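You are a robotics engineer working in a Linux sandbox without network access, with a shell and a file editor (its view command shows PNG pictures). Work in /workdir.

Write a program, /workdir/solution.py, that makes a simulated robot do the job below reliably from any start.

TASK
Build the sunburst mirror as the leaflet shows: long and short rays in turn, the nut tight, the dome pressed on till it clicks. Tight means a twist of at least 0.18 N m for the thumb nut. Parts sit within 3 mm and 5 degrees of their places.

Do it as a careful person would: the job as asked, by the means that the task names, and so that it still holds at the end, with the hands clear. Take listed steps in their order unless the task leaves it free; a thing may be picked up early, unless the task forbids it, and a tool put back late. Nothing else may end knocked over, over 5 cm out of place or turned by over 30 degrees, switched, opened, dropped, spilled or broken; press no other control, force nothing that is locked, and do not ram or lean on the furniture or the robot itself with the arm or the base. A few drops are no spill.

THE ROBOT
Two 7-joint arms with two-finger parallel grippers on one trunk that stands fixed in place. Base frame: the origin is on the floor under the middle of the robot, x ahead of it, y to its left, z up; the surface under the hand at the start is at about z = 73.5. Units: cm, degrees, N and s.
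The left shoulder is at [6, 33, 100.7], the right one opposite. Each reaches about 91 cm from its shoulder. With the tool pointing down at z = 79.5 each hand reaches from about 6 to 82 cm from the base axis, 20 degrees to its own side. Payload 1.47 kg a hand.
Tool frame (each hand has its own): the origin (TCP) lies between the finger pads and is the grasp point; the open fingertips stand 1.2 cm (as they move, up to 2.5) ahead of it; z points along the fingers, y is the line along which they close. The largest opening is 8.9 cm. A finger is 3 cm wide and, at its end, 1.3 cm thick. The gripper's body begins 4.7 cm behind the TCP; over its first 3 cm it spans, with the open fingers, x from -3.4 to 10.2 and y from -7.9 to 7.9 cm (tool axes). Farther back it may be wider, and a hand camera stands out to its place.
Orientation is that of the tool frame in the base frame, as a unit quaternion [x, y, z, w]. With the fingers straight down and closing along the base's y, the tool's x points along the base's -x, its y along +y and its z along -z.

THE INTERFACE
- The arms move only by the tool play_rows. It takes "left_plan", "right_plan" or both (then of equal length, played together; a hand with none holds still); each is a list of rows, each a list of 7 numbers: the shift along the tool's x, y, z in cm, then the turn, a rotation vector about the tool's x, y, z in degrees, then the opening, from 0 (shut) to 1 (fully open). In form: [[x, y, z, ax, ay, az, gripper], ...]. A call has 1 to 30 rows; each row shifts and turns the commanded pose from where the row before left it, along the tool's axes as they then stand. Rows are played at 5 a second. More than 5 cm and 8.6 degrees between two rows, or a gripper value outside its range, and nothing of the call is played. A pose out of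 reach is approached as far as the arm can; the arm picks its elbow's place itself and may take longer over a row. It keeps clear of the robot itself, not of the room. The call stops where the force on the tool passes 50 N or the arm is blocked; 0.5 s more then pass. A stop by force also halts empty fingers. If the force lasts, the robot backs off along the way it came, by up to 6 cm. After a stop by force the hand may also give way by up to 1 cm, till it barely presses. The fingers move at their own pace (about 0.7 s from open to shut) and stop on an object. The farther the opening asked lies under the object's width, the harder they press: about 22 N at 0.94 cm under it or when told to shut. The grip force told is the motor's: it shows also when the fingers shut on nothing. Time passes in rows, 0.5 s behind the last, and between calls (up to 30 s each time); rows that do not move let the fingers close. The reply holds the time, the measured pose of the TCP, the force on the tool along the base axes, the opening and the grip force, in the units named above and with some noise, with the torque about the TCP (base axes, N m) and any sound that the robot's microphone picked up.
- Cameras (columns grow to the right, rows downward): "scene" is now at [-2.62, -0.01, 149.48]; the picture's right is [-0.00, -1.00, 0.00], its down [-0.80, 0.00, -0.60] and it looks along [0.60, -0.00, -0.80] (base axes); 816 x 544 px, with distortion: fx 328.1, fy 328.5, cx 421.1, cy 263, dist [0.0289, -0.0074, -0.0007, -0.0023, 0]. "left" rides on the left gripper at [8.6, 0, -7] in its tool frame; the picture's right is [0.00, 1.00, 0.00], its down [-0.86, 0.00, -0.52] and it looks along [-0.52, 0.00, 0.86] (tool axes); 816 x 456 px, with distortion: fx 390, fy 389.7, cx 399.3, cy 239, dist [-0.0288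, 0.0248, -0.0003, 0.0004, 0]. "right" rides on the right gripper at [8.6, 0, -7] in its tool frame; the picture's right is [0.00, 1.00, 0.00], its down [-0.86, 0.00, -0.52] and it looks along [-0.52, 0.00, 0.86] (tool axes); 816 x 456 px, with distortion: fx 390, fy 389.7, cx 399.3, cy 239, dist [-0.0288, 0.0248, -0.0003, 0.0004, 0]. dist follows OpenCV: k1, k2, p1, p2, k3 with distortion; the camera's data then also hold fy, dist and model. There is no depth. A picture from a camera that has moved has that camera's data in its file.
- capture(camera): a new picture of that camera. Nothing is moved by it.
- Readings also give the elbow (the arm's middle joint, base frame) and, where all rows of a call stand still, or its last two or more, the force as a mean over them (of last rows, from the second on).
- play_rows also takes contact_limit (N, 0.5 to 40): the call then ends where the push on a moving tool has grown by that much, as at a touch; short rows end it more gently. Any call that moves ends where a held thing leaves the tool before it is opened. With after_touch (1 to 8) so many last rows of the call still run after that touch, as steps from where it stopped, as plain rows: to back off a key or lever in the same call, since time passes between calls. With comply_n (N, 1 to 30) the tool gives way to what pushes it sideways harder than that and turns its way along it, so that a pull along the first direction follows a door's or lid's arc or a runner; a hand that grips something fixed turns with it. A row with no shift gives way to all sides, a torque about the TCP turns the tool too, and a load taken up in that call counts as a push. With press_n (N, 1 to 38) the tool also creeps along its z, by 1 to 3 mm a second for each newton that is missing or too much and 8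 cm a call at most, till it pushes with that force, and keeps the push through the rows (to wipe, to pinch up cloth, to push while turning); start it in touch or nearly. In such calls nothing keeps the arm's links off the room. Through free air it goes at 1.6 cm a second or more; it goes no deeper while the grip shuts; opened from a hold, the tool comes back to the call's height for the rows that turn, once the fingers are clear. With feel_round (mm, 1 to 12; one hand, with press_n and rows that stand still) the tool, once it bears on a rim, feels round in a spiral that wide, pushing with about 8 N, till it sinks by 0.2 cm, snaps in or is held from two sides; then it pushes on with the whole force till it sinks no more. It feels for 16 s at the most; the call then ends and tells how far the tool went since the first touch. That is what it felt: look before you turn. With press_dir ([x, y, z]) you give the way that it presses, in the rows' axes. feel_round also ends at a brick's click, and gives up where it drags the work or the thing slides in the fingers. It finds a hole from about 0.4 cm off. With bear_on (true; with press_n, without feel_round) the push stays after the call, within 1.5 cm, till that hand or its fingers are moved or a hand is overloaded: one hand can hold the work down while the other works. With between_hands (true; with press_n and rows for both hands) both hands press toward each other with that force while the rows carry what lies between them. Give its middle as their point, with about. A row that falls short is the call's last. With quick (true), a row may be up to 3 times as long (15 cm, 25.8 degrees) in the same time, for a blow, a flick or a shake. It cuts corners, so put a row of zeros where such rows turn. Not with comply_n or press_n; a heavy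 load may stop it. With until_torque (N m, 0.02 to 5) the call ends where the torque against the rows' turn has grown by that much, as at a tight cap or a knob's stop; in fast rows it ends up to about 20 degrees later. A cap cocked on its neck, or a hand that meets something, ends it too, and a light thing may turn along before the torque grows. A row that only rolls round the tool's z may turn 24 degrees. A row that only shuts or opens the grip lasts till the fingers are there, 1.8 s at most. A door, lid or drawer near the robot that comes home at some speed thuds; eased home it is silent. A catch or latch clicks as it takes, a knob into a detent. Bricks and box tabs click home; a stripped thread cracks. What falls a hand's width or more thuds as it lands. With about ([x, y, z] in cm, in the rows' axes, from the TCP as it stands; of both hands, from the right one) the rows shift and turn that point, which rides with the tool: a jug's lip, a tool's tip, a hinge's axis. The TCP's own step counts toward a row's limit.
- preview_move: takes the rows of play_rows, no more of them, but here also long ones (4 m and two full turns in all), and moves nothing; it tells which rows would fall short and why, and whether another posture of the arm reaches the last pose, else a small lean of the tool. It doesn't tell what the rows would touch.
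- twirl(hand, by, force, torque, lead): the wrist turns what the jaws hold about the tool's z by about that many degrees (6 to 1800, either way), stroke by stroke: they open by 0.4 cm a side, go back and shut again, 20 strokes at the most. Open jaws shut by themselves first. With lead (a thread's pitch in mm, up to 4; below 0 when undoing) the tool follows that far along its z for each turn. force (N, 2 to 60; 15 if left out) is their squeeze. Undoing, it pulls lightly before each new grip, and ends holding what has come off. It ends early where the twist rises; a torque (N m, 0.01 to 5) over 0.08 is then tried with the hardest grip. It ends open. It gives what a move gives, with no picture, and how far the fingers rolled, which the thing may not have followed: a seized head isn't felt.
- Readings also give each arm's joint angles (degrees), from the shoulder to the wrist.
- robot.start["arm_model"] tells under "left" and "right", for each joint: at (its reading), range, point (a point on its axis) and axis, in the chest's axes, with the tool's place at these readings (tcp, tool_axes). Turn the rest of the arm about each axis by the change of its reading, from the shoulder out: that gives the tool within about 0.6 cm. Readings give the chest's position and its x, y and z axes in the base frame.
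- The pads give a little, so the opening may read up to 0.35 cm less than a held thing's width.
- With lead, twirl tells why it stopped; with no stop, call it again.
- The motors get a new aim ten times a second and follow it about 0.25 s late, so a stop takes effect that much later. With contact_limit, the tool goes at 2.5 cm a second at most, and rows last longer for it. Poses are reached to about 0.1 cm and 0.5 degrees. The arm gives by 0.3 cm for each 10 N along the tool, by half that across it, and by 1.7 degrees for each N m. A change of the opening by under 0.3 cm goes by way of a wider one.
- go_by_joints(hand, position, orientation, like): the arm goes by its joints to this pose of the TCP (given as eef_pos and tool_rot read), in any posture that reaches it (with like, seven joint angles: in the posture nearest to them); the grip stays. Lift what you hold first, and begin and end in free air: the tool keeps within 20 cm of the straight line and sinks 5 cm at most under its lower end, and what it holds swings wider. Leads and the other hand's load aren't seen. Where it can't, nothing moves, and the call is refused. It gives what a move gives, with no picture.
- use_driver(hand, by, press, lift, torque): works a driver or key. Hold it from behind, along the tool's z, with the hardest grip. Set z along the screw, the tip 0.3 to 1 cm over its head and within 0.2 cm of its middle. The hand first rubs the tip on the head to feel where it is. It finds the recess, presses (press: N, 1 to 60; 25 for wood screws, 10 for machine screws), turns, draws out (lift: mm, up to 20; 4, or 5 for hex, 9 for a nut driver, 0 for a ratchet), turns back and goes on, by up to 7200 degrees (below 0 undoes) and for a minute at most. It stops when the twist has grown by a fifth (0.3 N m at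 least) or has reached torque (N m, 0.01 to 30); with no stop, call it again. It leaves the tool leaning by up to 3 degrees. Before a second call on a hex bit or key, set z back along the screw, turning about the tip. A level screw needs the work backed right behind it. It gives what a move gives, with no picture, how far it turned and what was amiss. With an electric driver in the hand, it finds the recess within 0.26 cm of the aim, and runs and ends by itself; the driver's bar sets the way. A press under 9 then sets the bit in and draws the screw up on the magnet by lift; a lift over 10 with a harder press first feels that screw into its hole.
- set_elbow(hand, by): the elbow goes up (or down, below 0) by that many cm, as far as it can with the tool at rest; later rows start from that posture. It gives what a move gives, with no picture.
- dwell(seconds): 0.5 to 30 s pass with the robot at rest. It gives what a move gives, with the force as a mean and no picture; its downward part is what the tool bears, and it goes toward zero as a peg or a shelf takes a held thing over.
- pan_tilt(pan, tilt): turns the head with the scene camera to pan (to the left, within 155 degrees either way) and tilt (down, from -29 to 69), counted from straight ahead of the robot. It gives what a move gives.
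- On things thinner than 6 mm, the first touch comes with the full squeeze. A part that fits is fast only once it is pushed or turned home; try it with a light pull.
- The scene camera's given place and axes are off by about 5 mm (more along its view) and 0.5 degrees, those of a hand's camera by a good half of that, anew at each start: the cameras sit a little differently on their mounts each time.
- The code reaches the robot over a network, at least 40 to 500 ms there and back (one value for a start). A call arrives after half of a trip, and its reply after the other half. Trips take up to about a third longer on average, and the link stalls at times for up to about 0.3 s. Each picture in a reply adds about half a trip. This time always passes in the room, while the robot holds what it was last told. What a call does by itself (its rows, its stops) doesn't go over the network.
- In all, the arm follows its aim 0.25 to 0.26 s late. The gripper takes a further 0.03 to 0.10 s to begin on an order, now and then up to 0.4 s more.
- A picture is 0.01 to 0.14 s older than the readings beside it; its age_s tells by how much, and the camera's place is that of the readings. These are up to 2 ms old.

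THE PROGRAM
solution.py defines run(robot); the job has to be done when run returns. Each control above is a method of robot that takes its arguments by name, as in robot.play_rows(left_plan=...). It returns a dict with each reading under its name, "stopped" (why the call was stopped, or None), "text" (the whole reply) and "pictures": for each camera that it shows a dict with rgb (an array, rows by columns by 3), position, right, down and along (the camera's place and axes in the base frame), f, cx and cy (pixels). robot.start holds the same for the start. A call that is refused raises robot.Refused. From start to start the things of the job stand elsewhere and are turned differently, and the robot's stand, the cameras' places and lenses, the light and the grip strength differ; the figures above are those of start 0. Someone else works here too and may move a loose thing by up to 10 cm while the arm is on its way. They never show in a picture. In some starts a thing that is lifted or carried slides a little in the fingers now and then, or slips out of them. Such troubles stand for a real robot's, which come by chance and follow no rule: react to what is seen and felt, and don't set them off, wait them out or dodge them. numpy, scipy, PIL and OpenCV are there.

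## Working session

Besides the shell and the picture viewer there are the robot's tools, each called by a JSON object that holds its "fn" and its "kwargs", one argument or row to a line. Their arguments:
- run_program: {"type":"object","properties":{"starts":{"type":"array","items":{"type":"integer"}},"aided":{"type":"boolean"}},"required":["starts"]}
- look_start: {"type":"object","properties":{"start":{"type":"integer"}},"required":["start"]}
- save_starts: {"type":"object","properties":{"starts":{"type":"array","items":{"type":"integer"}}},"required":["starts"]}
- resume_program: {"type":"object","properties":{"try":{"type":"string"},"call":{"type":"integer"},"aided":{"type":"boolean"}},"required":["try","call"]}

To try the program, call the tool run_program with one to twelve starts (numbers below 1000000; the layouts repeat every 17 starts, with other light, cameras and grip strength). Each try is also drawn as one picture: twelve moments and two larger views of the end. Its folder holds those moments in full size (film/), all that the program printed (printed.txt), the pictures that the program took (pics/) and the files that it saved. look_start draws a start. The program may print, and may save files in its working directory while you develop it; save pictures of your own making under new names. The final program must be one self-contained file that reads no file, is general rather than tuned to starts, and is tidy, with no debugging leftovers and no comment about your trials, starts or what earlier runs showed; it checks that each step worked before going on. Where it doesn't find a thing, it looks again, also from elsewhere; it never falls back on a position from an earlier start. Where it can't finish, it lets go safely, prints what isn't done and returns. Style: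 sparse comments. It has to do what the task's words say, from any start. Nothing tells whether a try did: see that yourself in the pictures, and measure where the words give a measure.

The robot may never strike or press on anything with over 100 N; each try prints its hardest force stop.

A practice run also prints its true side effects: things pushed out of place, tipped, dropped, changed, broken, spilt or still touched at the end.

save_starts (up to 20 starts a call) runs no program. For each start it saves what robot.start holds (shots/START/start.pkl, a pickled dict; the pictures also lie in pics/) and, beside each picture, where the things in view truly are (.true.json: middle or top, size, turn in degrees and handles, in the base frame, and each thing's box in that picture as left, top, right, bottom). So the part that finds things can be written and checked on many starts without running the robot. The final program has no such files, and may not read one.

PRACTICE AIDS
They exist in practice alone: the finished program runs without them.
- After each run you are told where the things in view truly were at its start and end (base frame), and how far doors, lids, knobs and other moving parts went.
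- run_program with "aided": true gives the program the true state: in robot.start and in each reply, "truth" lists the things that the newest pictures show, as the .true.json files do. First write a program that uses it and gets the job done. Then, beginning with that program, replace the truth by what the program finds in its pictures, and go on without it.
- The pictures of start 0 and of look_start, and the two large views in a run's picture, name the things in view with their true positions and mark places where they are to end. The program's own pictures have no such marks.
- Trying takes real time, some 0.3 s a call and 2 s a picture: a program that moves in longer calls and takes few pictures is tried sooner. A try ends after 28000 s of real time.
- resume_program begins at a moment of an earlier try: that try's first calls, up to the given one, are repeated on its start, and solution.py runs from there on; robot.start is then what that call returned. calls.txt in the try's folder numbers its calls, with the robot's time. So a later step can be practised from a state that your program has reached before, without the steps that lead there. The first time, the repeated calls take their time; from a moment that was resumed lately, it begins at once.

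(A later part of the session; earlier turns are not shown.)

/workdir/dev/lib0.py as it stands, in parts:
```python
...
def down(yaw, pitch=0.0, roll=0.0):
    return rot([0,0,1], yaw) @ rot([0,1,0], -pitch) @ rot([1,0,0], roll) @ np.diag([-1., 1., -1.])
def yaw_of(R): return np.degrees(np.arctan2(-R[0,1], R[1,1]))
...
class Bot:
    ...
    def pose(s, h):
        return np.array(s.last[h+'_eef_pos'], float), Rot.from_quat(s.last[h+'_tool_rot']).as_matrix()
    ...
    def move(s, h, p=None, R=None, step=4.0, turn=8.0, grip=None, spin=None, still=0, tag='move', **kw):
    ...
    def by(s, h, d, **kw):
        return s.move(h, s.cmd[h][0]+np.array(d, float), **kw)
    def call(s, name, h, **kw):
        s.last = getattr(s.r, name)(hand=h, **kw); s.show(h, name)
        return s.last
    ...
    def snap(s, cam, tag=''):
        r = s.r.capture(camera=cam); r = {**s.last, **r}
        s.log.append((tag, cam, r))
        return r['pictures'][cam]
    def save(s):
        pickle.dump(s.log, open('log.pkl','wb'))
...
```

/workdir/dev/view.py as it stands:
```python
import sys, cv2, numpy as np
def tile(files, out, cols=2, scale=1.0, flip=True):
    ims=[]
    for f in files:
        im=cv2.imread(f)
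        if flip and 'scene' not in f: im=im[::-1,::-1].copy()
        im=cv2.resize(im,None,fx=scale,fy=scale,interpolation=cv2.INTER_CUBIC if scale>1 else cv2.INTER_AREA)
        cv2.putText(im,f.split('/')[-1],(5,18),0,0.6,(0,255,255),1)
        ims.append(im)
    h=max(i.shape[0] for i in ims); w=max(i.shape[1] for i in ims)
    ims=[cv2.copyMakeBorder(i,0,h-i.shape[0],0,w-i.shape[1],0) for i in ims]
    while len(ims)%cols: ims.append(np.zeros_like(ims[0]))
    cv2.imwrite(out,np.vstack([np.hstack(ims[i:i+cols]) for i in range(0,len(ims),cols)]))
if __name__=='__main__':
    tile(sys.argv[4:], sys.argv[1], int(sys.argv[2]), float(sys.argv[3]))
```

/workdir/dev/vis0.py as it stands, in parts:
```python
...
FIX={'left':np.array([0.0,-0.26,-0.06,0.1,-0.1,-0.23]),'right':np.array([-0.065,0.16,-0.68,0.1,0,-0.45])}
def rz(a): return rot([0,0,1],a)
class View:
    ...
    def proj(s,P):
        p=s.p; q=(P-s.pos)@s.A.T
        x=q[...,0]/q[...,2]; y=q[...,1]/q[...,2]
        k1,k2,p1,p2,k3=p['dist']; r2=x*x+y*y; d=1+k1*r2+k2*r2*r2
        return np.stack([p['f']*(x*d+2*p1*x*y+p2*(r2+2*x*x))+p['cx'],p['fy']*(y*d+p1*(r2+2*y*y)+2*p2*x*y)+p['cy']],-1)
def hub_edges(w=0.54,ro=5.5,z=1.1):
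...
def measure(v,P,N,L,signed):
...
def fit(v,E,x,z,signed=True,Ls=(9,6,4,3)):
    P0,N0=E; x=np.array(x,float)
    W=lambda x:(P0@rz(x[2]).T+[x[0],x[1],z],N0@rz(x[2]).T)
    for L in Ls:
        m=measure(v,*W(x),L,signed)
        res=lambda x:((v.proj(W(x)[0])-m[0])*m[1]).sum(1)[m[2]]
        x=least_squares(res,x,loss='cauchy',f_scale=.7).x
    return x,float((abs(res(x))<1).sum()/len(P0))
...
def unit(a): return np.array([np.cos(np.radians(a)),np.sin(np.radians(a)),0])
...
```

```bash
cd /workdir; R=$(ls -d runs/* | tail -1); cat $R/printed.txt | sed 's/ j \[[^]]*\] el \[[^]]*\]//' | grep -v '^move'; python3 dev/view.py tmp/a.png 2 1 $(ls $R/pics/*.png | grep -v 000_ | head -7) $(ls $R/pics/*.png | tail -1)
```

```text
ray [ 51.66822089  18.50491535 136.13247505] 0.9130434782608695
grip l [48.12 21.83 76.37] err [-0.02 -0.07  0.09] [ 0.1 -0.  -0. ] F [-0.2, 0.3, -0.1] T [0.03, 0.02, 0.02] op 2.13 21.4 t 13.0 
lift l [48.21 21.9  79.58] err [ 0.07 -0.    0.1 ] [ 0.1 -0.   0.1] F [0.3, 0.6, -0.6] T [-0.03, 0.02, 0.01] op 2.13 22.0 t 14.6 
inhand [-4.854 -0.006] -0.12 0.90625
hub [ 54.95354676   2.15486863 -80.89841779] 0.34210526315789475
===== 0 0
inhand [-4.805 -0.045] 0.32 0.84375
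hub [ 54.957   2.167 -80.891] 0.3201754385964912 tang in slot frame [-0.174 -0.142  0.   ] 0.64
down l [50.01  8.32 76.36] err [ 0.09 -0.02  0.29] [0.  0.1 0.3] F [-0.2, 1.9, 4.0] T [0.04, 0.01, 0.01] op 2.13 21.6 t 21.1 
   height -0.01
inhand [-4.913 -0.051] 0.22 0.75
hub [ 54.992   2.157 -81.152] 0.25877192982456143 tang in slot frame [-0.062 -0.088  0.   ] 0.8
===== 0 0.08
inhand [-4.865 -0.045] 0.08 0.875
hub [ 54.951   2.166 -80.725] 0.32456140350877194 tang in slot frame [ 0.047 -0.048  0.   ] -0.27
down l [49.98  8.28 76.38] err [ 0.05 -0.04  0.31] [-0.1  0.2  0.1] F [-0.1, -0.2, 0.2] T [-0.01, -0.01, 0.0] op 2.08 21.8 t 27.1 ['stopped in row 10 (left hand): TOUCH']
   height 0.01
inhand [-4.907 -0.053] 0.15 0.75
hub [ 54.972   2.134 -80.75 ] 0.2675438596491228 tang in slot frame [-0.065 -0.048  0.   ] -0.18
===== 0 -0.08
inhand [-4.894 -0.051] 0.12 0.875
hub [ 54.967   2.15  -80.706] 0.2719298245614035 tang in slot frame [ 0.064 -0.106  0.   ] 0.16
down l [50.05  8.37 76.36] err [0.06 0.01 0.29] [ 0.1 -0.3  0.2] F [0.0, 0.1, 0.0] T [0.05, 0.04, 0.02] op 2.08 22.0 t 33.5 ['stopped in row 10 (left hand): TOUCH']
   height -0.01
inhand [-4.865 -0.031] 0.23 0.6875
hub [ 55.011   2.182 -81.438] 0.2719298245614035 tang in slot frame [-0.007 -0.084  0.   ] 1.1
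===== 0 0.15
inhand [-4.895 -0.019] 0.37 0.9375
hub [ 54.99    2.205 -81.149] 0.2850877192982456 tang in slot frame [0.101 0.131 0.   ] -0.07
down l [49.81  8.27 76.36] err [-0.11 -0.05  0.29] [ 0.   0.1 -0.2] F [0.4, 0.4, 1.0] T [0.02, -0.03, -0.02] op 2.08 22.0 t 39.6 ['stopped in row 10 (left hand): TOUCH']
   height -0.01
inhand [-4.881 -0.026] 0.09 0.8125
hub [ 54.811   2.124 -80.098] 0.2807017543859649 tang in slot frame [-0.032 -0.006  0.   ] -1.4
===== 0 -0.15
inhand [-4.839 -0.007] -0.16 0.90625
hub [ 54.872   2.127 -80.52 ] 0.27631578947368424 tang in slot frame [ 0.083 -0.183  0.   ] 0.05
down l [49.85  8.33 76.35] err [ 0.04 -0.01  0.28] [ 0.   0.1 -0.2] F [0.1, 0.8, 0.9] T [0.03, 0.0, -0.01] op 2.08 21.6 t 45.6 ['stopped in row 10 (left hand): TOUCH']
   height -0.02
inhand [-4.87  -0.029] 0.13 0.84375
hub [ 54.907   2.164 -80.938] 0.25877192982456143 tang in slot frame [ 0.029 -0.041  0.   ] 0.76
===== 0 0.22
inhand [-4.849 -0.042] 0.68 0.875
hub [ 54.88    2.183 -80.869] 0.2982456140350877 tang in slot frame [0.028 0.162 0.   ] 0.73
down l [49.73  8.32 76.36] err [0.02 0.1  0.29] [0.  0.  0.3] F [-0.2, -0.5, 0.6] T [0.06, 0.03, 0.0] op 2.08 22.0 t 52.0 ['stopped in row 10 (left hand): TOUCH']
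   height -0.01
inhand [-4.865 -0.016] 0.11 0.75
hub [ 54.809   2.165 -80.389] 0.2894736842105263 tang in slot frame [ 0.04  -0.004  0.   ] -0.17
===== 0.08 0
inhand [-4.9   -0.023] 0.08 0.78125
hub [ 54.832   2.174 -80.262] 0.3201754385964912 tang in slot frame [0.012 0.084 0.   ] -0.33
down l [49.73  8.3  76.35] err [ 0.06 -0.07  0.28] [0.  0.  0.2] F [-0.1, 0.4, 0.1] T [0.0, 0.01, -0.02] op 2.08 21.3 t 58.2 ['stopped in row 10 (left hand): TOUCH']
   height -0.02
inhand [-4.897  0.006] 0.11 0.78125
hub [ 54.808   2.146 -80.313] 0.2631578947368421 tang in slot frame [ 0.007 -0.029  0.   ] 0.26
===== -0.08 0
inhand [-4.829 -0.058] 0.16 0.8125
hub [ 54.784   2.19  -80.411] 0.29385964912280704 tang in slot frame [-0.01   0.046  0.   ] -0.25
down l [49.72  8.26 76.34] err [-0.05  0.04  0.27] [-0.  -0.1 -0.4] F [-0.3, 0.6, 0.0] T [0.01, -0.01, -0.01] op 2.08 22.1 t 64.3 ['stopped in row 10 (left hand): TOUCH']
   height -0.03
inhand [-4.866  0.002] 0.08 0.75
hub [ 54.748   2.15  -80.057] 0.2675438596491228 tang in slot frame [-0.028 -0.014  0.   ] -0.53
===== 0.15 0
inhand [-4.879 -0.025] -0.06 0.78125
hub [ 54.745   2.174 -80.051] 0.29385964912280704 tang in slot frame [ 0.166 -0.032  0.   ] 0.19
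down l [49.51  8.37 76.34] err [-0.02 -0.01  0.27] [-0.1  0.   0.2] F [-0.5, 0.9, 1.5] T [-0.02, -0.04, -0.01] op 2.08 22.1 t 70.3 ['stopped in row 10 (left hand): TOUCH']
   height -0.03
inhand [-4.903 -0.057] 0.42 0.75
hub [ 54.69    2.253 -79.919] 0.22807017543859648 tang in slot frame [ 0.037 -0.034  0.   ] 0.44
===== -0.15 0
inhand [-4.873 -0.025] 0.07 0.84375
hub [ 54.664   2.275 -80.028] 0.2982456140350877 tang in slot frame [-0.16   0.031  0.   ] 0.2
down l [49.66  8.24 76.97] err [ 0.01 -0.    0.9 ] [-0.1  0.   0. ] F [-0.3, 0.5, -0.2] T [-0.05, -0.08, -0.02] op 2.08 22.1 t 75.5 ['stopped in row 7 (left hand): TOUCH']
   height 0.6
inhand [-4.852 -0.039] 0.16 0.78125
hub [ 54.747   2.158 -80.112] 0.27631578947368424 tang in slot frame [ 0.002 -0.054  0.   ] 0.37
===== 0.25 0
inhand [-4.896 -0.045] -0.02 0.84375
hub [ 54.745   2.159 -80.09 ] 0.32456140350877194 tang in slot frame [ 0.32  -0.049  0.   ] -0.34
down l [49.5   8.45 76.73] err [ 0.03 -0.02  0.66] [-0.1  0.  -0.3] F [0.4, 0.7, -0.2] T [0.0, -0.02, 0.0] op 2.08 22.2 t 80.8 ['stopped in row 7 (left hand): TOUCH']
   height 0.36
inhand [-4.872 -0.045] 0.22 0.75
hub [ 54.721   2.177 -79.978] 0.2412280701754386 tang in slot frame [ 0.214 -0.044  0.   ] -0.21
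===== 0 0
inhand [-4.852 -0.015] -0.07 0.8125
hub [ 54.738   2.172 -79.919] 0.27631578947368424 tang in slot frame [ 0.136 -0.06   0.   ] -0.06
down l [49.62  8.25 76.35] err [ 0.03 -0.03  0.28] [ 0.2 -0.1  0.1] F [-0.6, 1.2, 0.2] T [0.0, -0.03, -0.01] op 2.08 21.8 t 87.0 ['stopped in row 10 (left hand): TOUCH']
   height -0.02
inhand [-4.865 -0.003] 0.19 0.8125
hub [ 54.695   2.178 -80.062] 0.2894736842105263 tang in slot frame [-0.027 -0.023  0.   ] 0.35
down l [49.55  8.28 76.35] err [-0.07  0.03  0.3 ] [0. 0. 0.] F [-0.4, -0.3, -0.1] T [0.0, -0.01, 0.01] op 2.08 21.9 t 91.7 ['stopped in row 10 (left hand): TOUCH']
```

View /workdir/tmp/a.png

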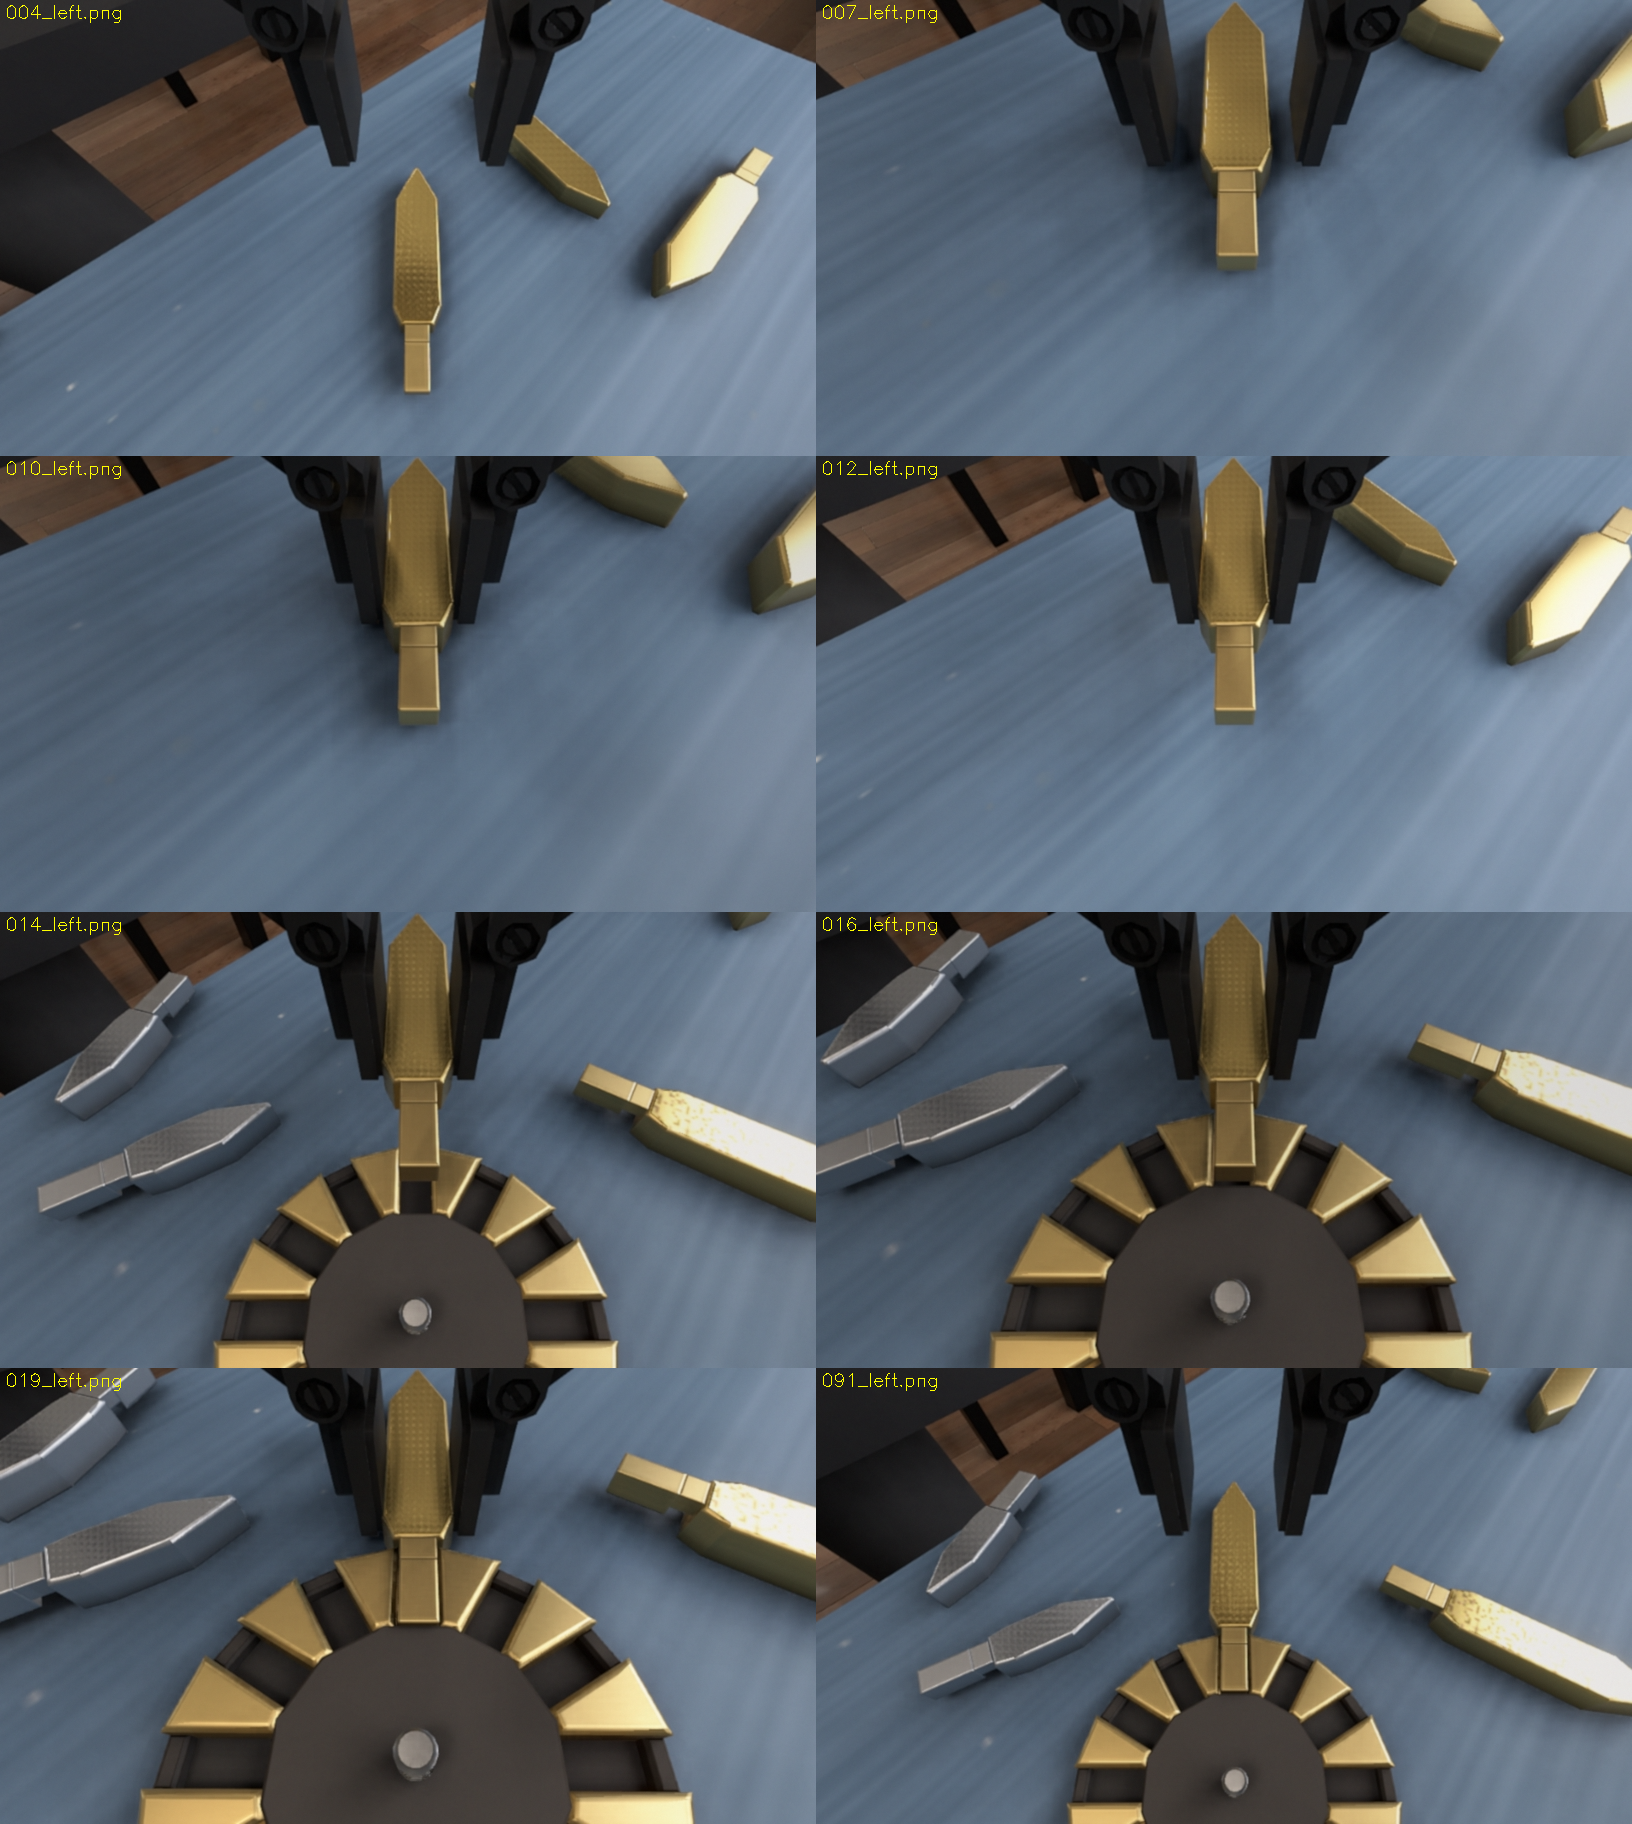

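```bash
cd /workdir; tail -3 runs/006_start0/calls.txt; cat >> dev/vis0.py <<'EOF'
def circles(*cs):
    P=[];N=[]
    for r,z,n in cs:
        for a in np.arange(n)*360/n:
            P.append(r*unit(a)+[0,0,z]); N.append(unit(a))
    return np.array(P),np.array(N)
def fitc(v,E,x,z,Ls=(8,5,3)):
    P0,N0=E; x=np.array(x[:2],float)
    for L in Ls:
        m=measure(v,P0+[*x,z],N0,L,False)
        res=lambda x:((v.proj(P0+[*x,z])-m[0])*m[1]).sum(1)[m[2]]
        x=least_squares(res,x,loss='cauchy',f_scale=.7).x
    return x,float((abs(res(x))<1).sum()/len(P0))
BEZ=circles((5.25,1.28,60),(.42,.35,24),(1.6,.35,24))
NUT=circles((.42,1.2,24),(1.27,1.2,24))
DOME=circles((2.62,1.9,48))
EOF
cat > dev/e4.py <<'EOF'
def run(robot):
    b = Bot(robot); L='left'; Rr='right'
    hub=np.array([54.7,2.18,-80.1]); E=hub_edges()
    hub,q=fit(View(b.snap(L,'hub'),FIX[L]),E,hub,73.5); print('hub',hub,q)
    c=np.array([70.4,40.8,0]); yaw=90
    side=unit(yaw+90)
    b.move(L, c+4.9*side+1*unit(yaw)+[0,0,85], down(yaw), grip=.3)
    x,q=fitc(View(b.snap(L,'bez'),FIX[L]),BEZ,c,73.5); print('bez',x,q); c[:2]=x
    b.move(L, c+4.85*side+[0,0,78.5])
    b.move(L, c+4.85*side+[0,0,76.6], step=.5, contact_limit=5)
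    b.by(L,[0,0,0],still=4,tag='tare')
    b.move(L, grip=0, still=3, tag='grip'); z0=b.pose(L)[0][2]
    b.snap(L,'gripped')
    b.by(L,[0,0,4],tag='lift'); b.by(L,[0,0,0],still=6,tag='weigh')
    def inhand(E,off):
        v=View(b.snap(L,'lifted'),FIX[L]); p,R=b.pose(L); y=yaw_of(R)
        x,q=fitc(v,E,p+rz(y)@off,73.5+p[2]-z0); d=rz(-y)@[x[0]-p[0],x[1]-p[1],0]; print('inhand',d,q); return d
    d=inhand(BEZ,[0,-4.85,0])
    H=np.array([hub[0],hub[1],0])
    b.move(L,H-rz(yaw)@d+[0,9,z0+4],down(yaw)); 
    hub,q=fit(View(b.snap(L,'hub'),FIX[L]),E,hub,73.5); print('hub',hub,q); H=np.array([hub[0],hub[1],0])
    b.move(L,H-rz(yaw)@d+[0,0,z0+3.1],down(yaw)); d=inhand(BEZ,d)
    for dx in (.2,.1,0):
        b.move(L,H-rz(yaw)@d+[dx,0,z0+3.1],down(yaw))
        b.by(L,[0,0,-2.1],step=.15,contact_limit=4,tag='down'); h=b.pose(L)[0][2]-z0; print('height',h)
        inhand(BEZ,d)
        if h<1.6: break
        b.by(L,[0,0,.5])
    b.move(L,grip=.25,still=3); b.by(L,[0,0,7]); b.snap(L,'placed')
    n=np.array([49.3,-8.6,0]); yaw=160
    b.move(L,n+unit(yaw)*1.5+[0,0,83],down(yaw),grip=.5)
    x,q=fitc(View(b.snap(L,'nut'),FIX[L]),NUT,n,73.5); print('nut',x,q); n[:2]=x
    b.move(L,n+[0,0,78]); b.move(L,n+[0,0,76.3],step=.5,contact_limit=5)
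    b.move(L, grip=0, still=3, tag='grip'); z0=b.pose(L)[0][2]
    b.by(L,[0,0,4],tag='lift'); d=inhand(NUT,[0,0,0])
    b.move(L,H+unit(yaw)*4+[0,0,z0+4],down(yaw))
    x,q=fitc(View(b.snap(L,'bez'),FIX[L]),BEZ,H,74.9); print('bez',x,q)
    H[:2]=x
    b.move(L,H-rz(yaw)@d+[0,0,z0+3.2],down(yaw)); d=inhand(NUT,d)
    b.by(L,[0,0,-1.5],step=.15,contact_limit=4,tag='down'); print('height',b.pose(L)[0][2]-z0)
    inhand(NUT,d)
    b.save()
    for k in range(3):
        r=b.call('twirl',L,by=720,lead=1.25); print({k:v for k,v in r.items() if not k.startswith(('left','right','chest','text','truth'))}); print('height',b.pose(L)[0][2]-z0)
        b.snap(L,'tw')
EOF
cat dev/lib0.py dev/vis0.py dev/e4.py > solution.py
```

```text
74 93.4 s play_rows
75 94.6 s play_rows
76 94.8 s capture
```

{"fn": "resume_program", "kwargs": {
  "try": "006_start0",
  "call": 76,
  "aided": true
}}

```text
start 0: the program ran to its end; ended at 186 s after 49 calls; force stops 0; side effects: none; picture: runs/007_start0/film.png
truly, at the start (base frame, cm): slotted mirror hub middle [55.0, 2.2, 74.9], turned -81.0 degrees; long gold ray middle [59.9, 13.8, 74.2], turned 8.0 degrees; short silver ray middle [43.7, -17.4, 74.2], turned -112.0 degrees; long gold ray middle [47.8, 22.3, 74.2], turned 136.0 degrees; short silver ray middle [43.8, -36.8, 74.2], turned 32.0 degrees; long gold ray middle [46.8, 32.3, 74.2], turned -11.0 degrees; short silver ray middle [36.2, -27.4, 74.2], turned 90.0 degrees; long gold ray middle [56.2, 34.9, 74.2], turned -89.0 degrees; short silver ray middle [44.8, 0.7, 74.2], turned 69.0 degrees; long gold ray middle [69.7, 6.4, 74.2], turned 170.0 degrees; short silver ray middle [38.4, 2.8, 74.2], turned -68.0 degrees; long gold ray middle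 [76.0, 22.9, 74.2], turned -171.0 degrees; short silver ray middle [52.1, -31.9, 74.2], turned -98.0 degrees; round mirror bezel middle [70.4, 40.8, 74.2], turned -119.0 degrees; thumb nut middle [49.3, -8.6, 74.1], turned 120.0 degrees; mirror dome middle [53.0, -20.8, 74.6], turned 110.0 degrees
truly, at the end (base frame, cm): slotted mirror hub middle [54.6, 0.6, 74.9], turned -83.0 degrees; long gold ray middle [59.9, 13.8, 74.2], turned 8.0 degrees; short silver ray middle [43.7, -17.4, 74.2], turned -112.0 degrees; long gold ray middle [49.5, 7.5, 74.2], turned 127.0 degrees; short silver ray middle [43.8, -36.8, 74.2], turned 32.0 degrees; long gold ray middle [46.8, 32.3, 74.2], turned -11.0 degrees; short silver ray middle [36.2, -27.4, 74.2], turned 90.0 degrees; long gold ray middle [56.2, 34.9, 74.2], turned -89.0 degrees; short silver ray middle [44.8, 0.7, 74.2], turned 69.0 degrees; long gold ray middle [69.7, 6.4, 74.2], turned 170.0 degrees; short silver ray middle [38.4, 2.8, 74.2], turned -68.0 degrees; long gold ray middle [76.0, 22.9, 74.2], turned -171.0 degrees; short silver ray middle [52.1, -31.9, 74.2], turned -98.0 degrees; round mirror bezel middle [54.7, 0.6, 75.5], turned -132.0 degrees; thumb nut middle [55.2, 2.4, 75.9], turned -79.0 degrees; mirror dome middle [53.0, -20.8, 74.6], turned 110.0 degrees
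 137.1 
grip l [49.31 -8.51 76.24] err [ 0.01  0.05 -0.06] [-0.1  0.1  0.3] F [-0.2, -0.1, 0.0] T [-0.03, 0.0, 0.04] op 2.96 21.9 j [47 40 -4 95  4 45 22] el [ 22.  17. 120.] t 139.0 
lift l [49.35 -8.59 80.13] err [ 0.05 -0.03 -0.17] [-0.1  0.1  0.2] F [0.1, 0.6, -0.5] T [0.01, -0.02, 0.0] op 2.96 22.6 j [47 36 -4 95  4 49 22] el [ 21.  18. 121.] t 140.7 
inhand [-0.05025575 -0.0120949   0.        ] 0.9166666666666666
move l [50.93  3.71 80.13] err [ 0.    0.11 -0.11] [-0.1  0.1  0.2] F [0.0, 0.6, 0.2] T [0.04, -0.02, 0.01] op 2.96 22.3 j [ 40  26  -8 112   5  42  10] el [ 20.  22. 125.] t 143.3 
bez [54.55482744  1.99057972] 0.1388888888888889
move l [54.42  2.2  79.26] err [-0.08  0.2  -0.18] [-0.1  0.1  0.3] F [0.2, 1.0, 0.1] T [-0.01, 0.01, 0.0] op 2.96 21.0 j [ 39  33  -7 102   6  45   9] el [ 22.  21. 122.] t 144.6 
inhand [-0.14962469  0.04443335  0.        ] 0.8541666666666666
down l [54.54  2.07 78.93] err [0.04 0.07 0.99] [-0.1  0.1  0.2] F [0.1, 1.0, -0.3] T [0.04, 0.02, 0.0] op 2.89 22.2 j [ 39  33  -7 102   6  45   9] el [ 23.  21. 122.] t 146.8 ['stopped in row 6 (left hand): TOUCH']
height 2.690000000000012
inhand [ 0.04069576 -0.02292998  0.        ] 0.5416666666666666
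twirl l [54.61  2.21 78.93] err [0.07 0.14 0.  ] [  0.4   0.4 -20.3] F [-0.6, 0.0, 0.3] T [0.02, 0.0, 0.05] op 0.04 15.6 j [ 32  33   1 102  -1  46  -7] el [ 23.  22. 122.] t 168.4 ['fingers rolled: 200.0', 'strokes: 2', 'stopped: the grip shut on nothing']
{'stopped': 'the grip shut on nothing', 'clock': 168.4, 'head pan, tilt': [-0.1, 53.4], 'fingers rolled': 200.0, 'strokes': 2, 'pictures': {}}
height 2.690000000000012
twirl l [54.74  2.14 79.  ] err [0.2  0.07 0.07] [  0.4   0.5 -23.5] F [0.2, 0.3, -0.4] T [0.01, 0.03, 0.0] op 0.04 18.1 j [ 31  33   1 101  -1  46 -10] el [ 23.  22. 122.] t 182.7 ['fingers rolled: 1.0', 'strokes: 1', 'stopped: the grip shut on nothing']
{'stopped': 'the grip shut on nothing', 'clock': 182.7, 'head pan, tilt': [-0.1, 53.4], 'fingers rolled': 1.0, 'strokes': 1, 'pictures': {}}
height 2.760000000000005
twirl l [54.74  2.14 79.  ] err [0.2  0.07 0.07] [  0.4   0.5 -23.5] F [0.7, 0.5, 0.5] T [-0.01, -0.02, -0.02] op 0.04 18.6 j [ 31  34   1 101  -1  46 -10] el [ 23.  22. 122.] t 185.2 ['fingers rolled: 0.0', 'strokes: 0', 'stopped: the jaws are shut, and hold nothing']
{'stopped': 'the jaws are shut, and hold nothing', 'clock': 185.2, 'head pan, tilt': [-0.1, 53.4], 'fingers rolled': 0.0, 'strokes': 0, 'pictures': {}}
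height 2.760000000000005
```

```bash
cd /workdir; R=$(ls -d runs/* | tail -1); cat $R/printed.txt | sed 's/ j \[[^]]*\] el \[[^]]*\]//' | grep -v '^move'; python3 dev/view.py tmp/a.png 3 0.66 $(ls $R/pics/*.png | grep -v 000_ | tail -18)
```

```text
hub [ 54.68619933   2.25964526 -80.21027849] 0.3026315789473684
bez [70.45603628 40.7802704 ] 0.5092592592592593
tare l [65.52 40.96 76.76] err [-0.09  0.18  0.16] [0.2 0.2 0. ] F [0.6, 0.5, 0.5] T [0.0, -0.04, -0.02] op 2.71 0.1 t 98.8 
grip l [65.52 40.95 76.77] err [-0.09  0.17  0.17] [0.2 0.2 0. ] F [-0.3, 0.7, 0.8] T [0.05, 0.02, 0.01] op 0.86 22.0 t 100.6 
lift l [65.73 40.88 80.58] err [ 0.12  0.1  -0.02] [0.2 0.2 0. ] F [-0.3, 0.4, -1.1] T [0.01, 0.06, -0.01] op 0.86 21.3 t 102.6 
weigh l [65.72 40.88 80.68] err [0.11 0.1  0.08] [0.2 0.2 0. ] F [0.0, 0.0, -0.8] T [0.02, 0.02, -0.01] op 0.86 21.7 t 105.5 
inhand [-0.04066747 -4.9384803   0.        ] 0.16666666666666666
hub [ 54.68623239   2.22769477 -80.32138329] 0.2719298245614035
inhand [-0.00447957 -4.88284439  0.        ] 0.16666666666666666
down l [49.9   2.31 79.13] err [-0.1   0.08  1.36] [ 0.4 -0.1  0. ] F [0.0, 0.5, -0.2] T [0.06, -0.02, 0.04] op 0.72 21.8 t 115.4 ['stopped in row 8 (left hand): TOUCH']
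height 2.3599999999999994
inhand [-0.14476421 -4.9211714   0.        ] 0.09259259259259259
down l [49.85  2.14 78.67] err [-0.05 -0.09  0.9 ] [ 0.2 -0.1 -0.1] F [-0.1, -0.5, 0.9] T [0.0, -0.03, 0.0] op 0.0 17.3 t 120.9 ['stopped in row 11 (left hand): TOUCH']
height 1.9000000000000057
inhand [ 0.21148906 -5.06984968  0.        ] 0.09259259259259259
down l [49.88  2.25 78.7 ] err [0.08 0.02 0.93] [-0.2 -0.1 -0.2] F [-0.8, -0.4, 1.0] T [-0.02, -0.01, -0.01] op 0.0 17.3 t 127.0 ['stopped in row 10 (left hand): TOUCH']
height 1.9300000000000068
inhand [ 0.1663194  -5.02259491  0.        ] 0.1388888888888889
nut [49.29890741 -8.56246568] 0.8333333333333334
grip l [49.31 -8.51 76.24] err [ 0.01  0.05 -0.06] [-0.1  0.1  0.3] F [-0.2, -0.1, 0.0] T [-0.03, 0.0, 0.04] op 2.96 21.9 t 139.0 
lift l [49.35 -8.59 80.13] err [ 0.05 -0.03 -0.17] [-0.1  0.1  0.2] F [0.1, 0.6, -0.5] T [0.01, -0.02, 0.0] op 2.96 22.6 t 140.7 
inhand [-0.05025575 -0.0120949   0.        ] 0.9166666666666666
bez [54.55482744  1.99057972] 0.1388888888888889
inhand [-0.14962469  0.04443335  0.        ] 0.8541666666666666
down l [54.54  2.07 78.93] err [0.04 0.07 0.99] [-0.1  0.1  0.2] F [0.1, 1.0, -0.3] T [0.04, 0.02, 0.0] op 2.89 22.2 t 146.8 ['stopped in row 6 (left hand): TOUCH']
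height 2.690000000000012
inhand [ 0.04069576 -0.02292998  0.        ] 0.5416666666666666
twirl l [54.61  2.21 78.93] err [0.07 0.14 0.  ] [  0.4   0.4 -20.3] F [-0.6, 0.0, 0.3] T [0.02, 0.0, 0.05] op 0.04 15.6 t 168.4 ['fingers rolled: 200.0', 'strokes: 2', 'stopped: the grip shut on nothing']
{'stopped': 'the grip shut on nothing', 'clock': 168.4, 'head pan, tilt': [-0.1, 53.4], 'fingers rolled': 200.0, 'strokes': 2, 'pictures': {}}
height 2.690000000000012
twirl l [54.74  2.14 79.  ] err [0.2  0.07 0.07] [  0.4   0.5 -23.5] F [0.2, 0.3, -0.4] T [0.01, 0.03, 0.0] op 0.04 18.1 t 182.7 ['fingers rolled: 1.0', 'strokes: 1', 'stopped: the grip shut on nothing']
{'stopped': 'the grip shut on nothing', 'clock': 182.7, 'head pan, tilt': [-0.1, 53.4], 'fingers rolled': 1.0, 'strokes': 1, 'pictures': {}}
height 2.760000000000005
twirl l [54.74  2.14 79.  ] err [0.2  0.07 0.07] [  0.4   0.5 -23.5] F [0.7, 0.5, 0.5] T [-0.01, -0.02, -0.02] op 0.04 18.6 t 185.2 ['fingers rolled: 0.0', 'strokes: 0', 'stopped: the jaws are shut, and hold nothing']
{'stopped': 'the jaws are shut, and hold nothing', 'clock': 185.2, 'head pan, tilt': [-0.1, 53.4], 'fingers rolled': 0.0, 'strokes': 0, 'pictures': {}}
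height 2.760000000000005
```

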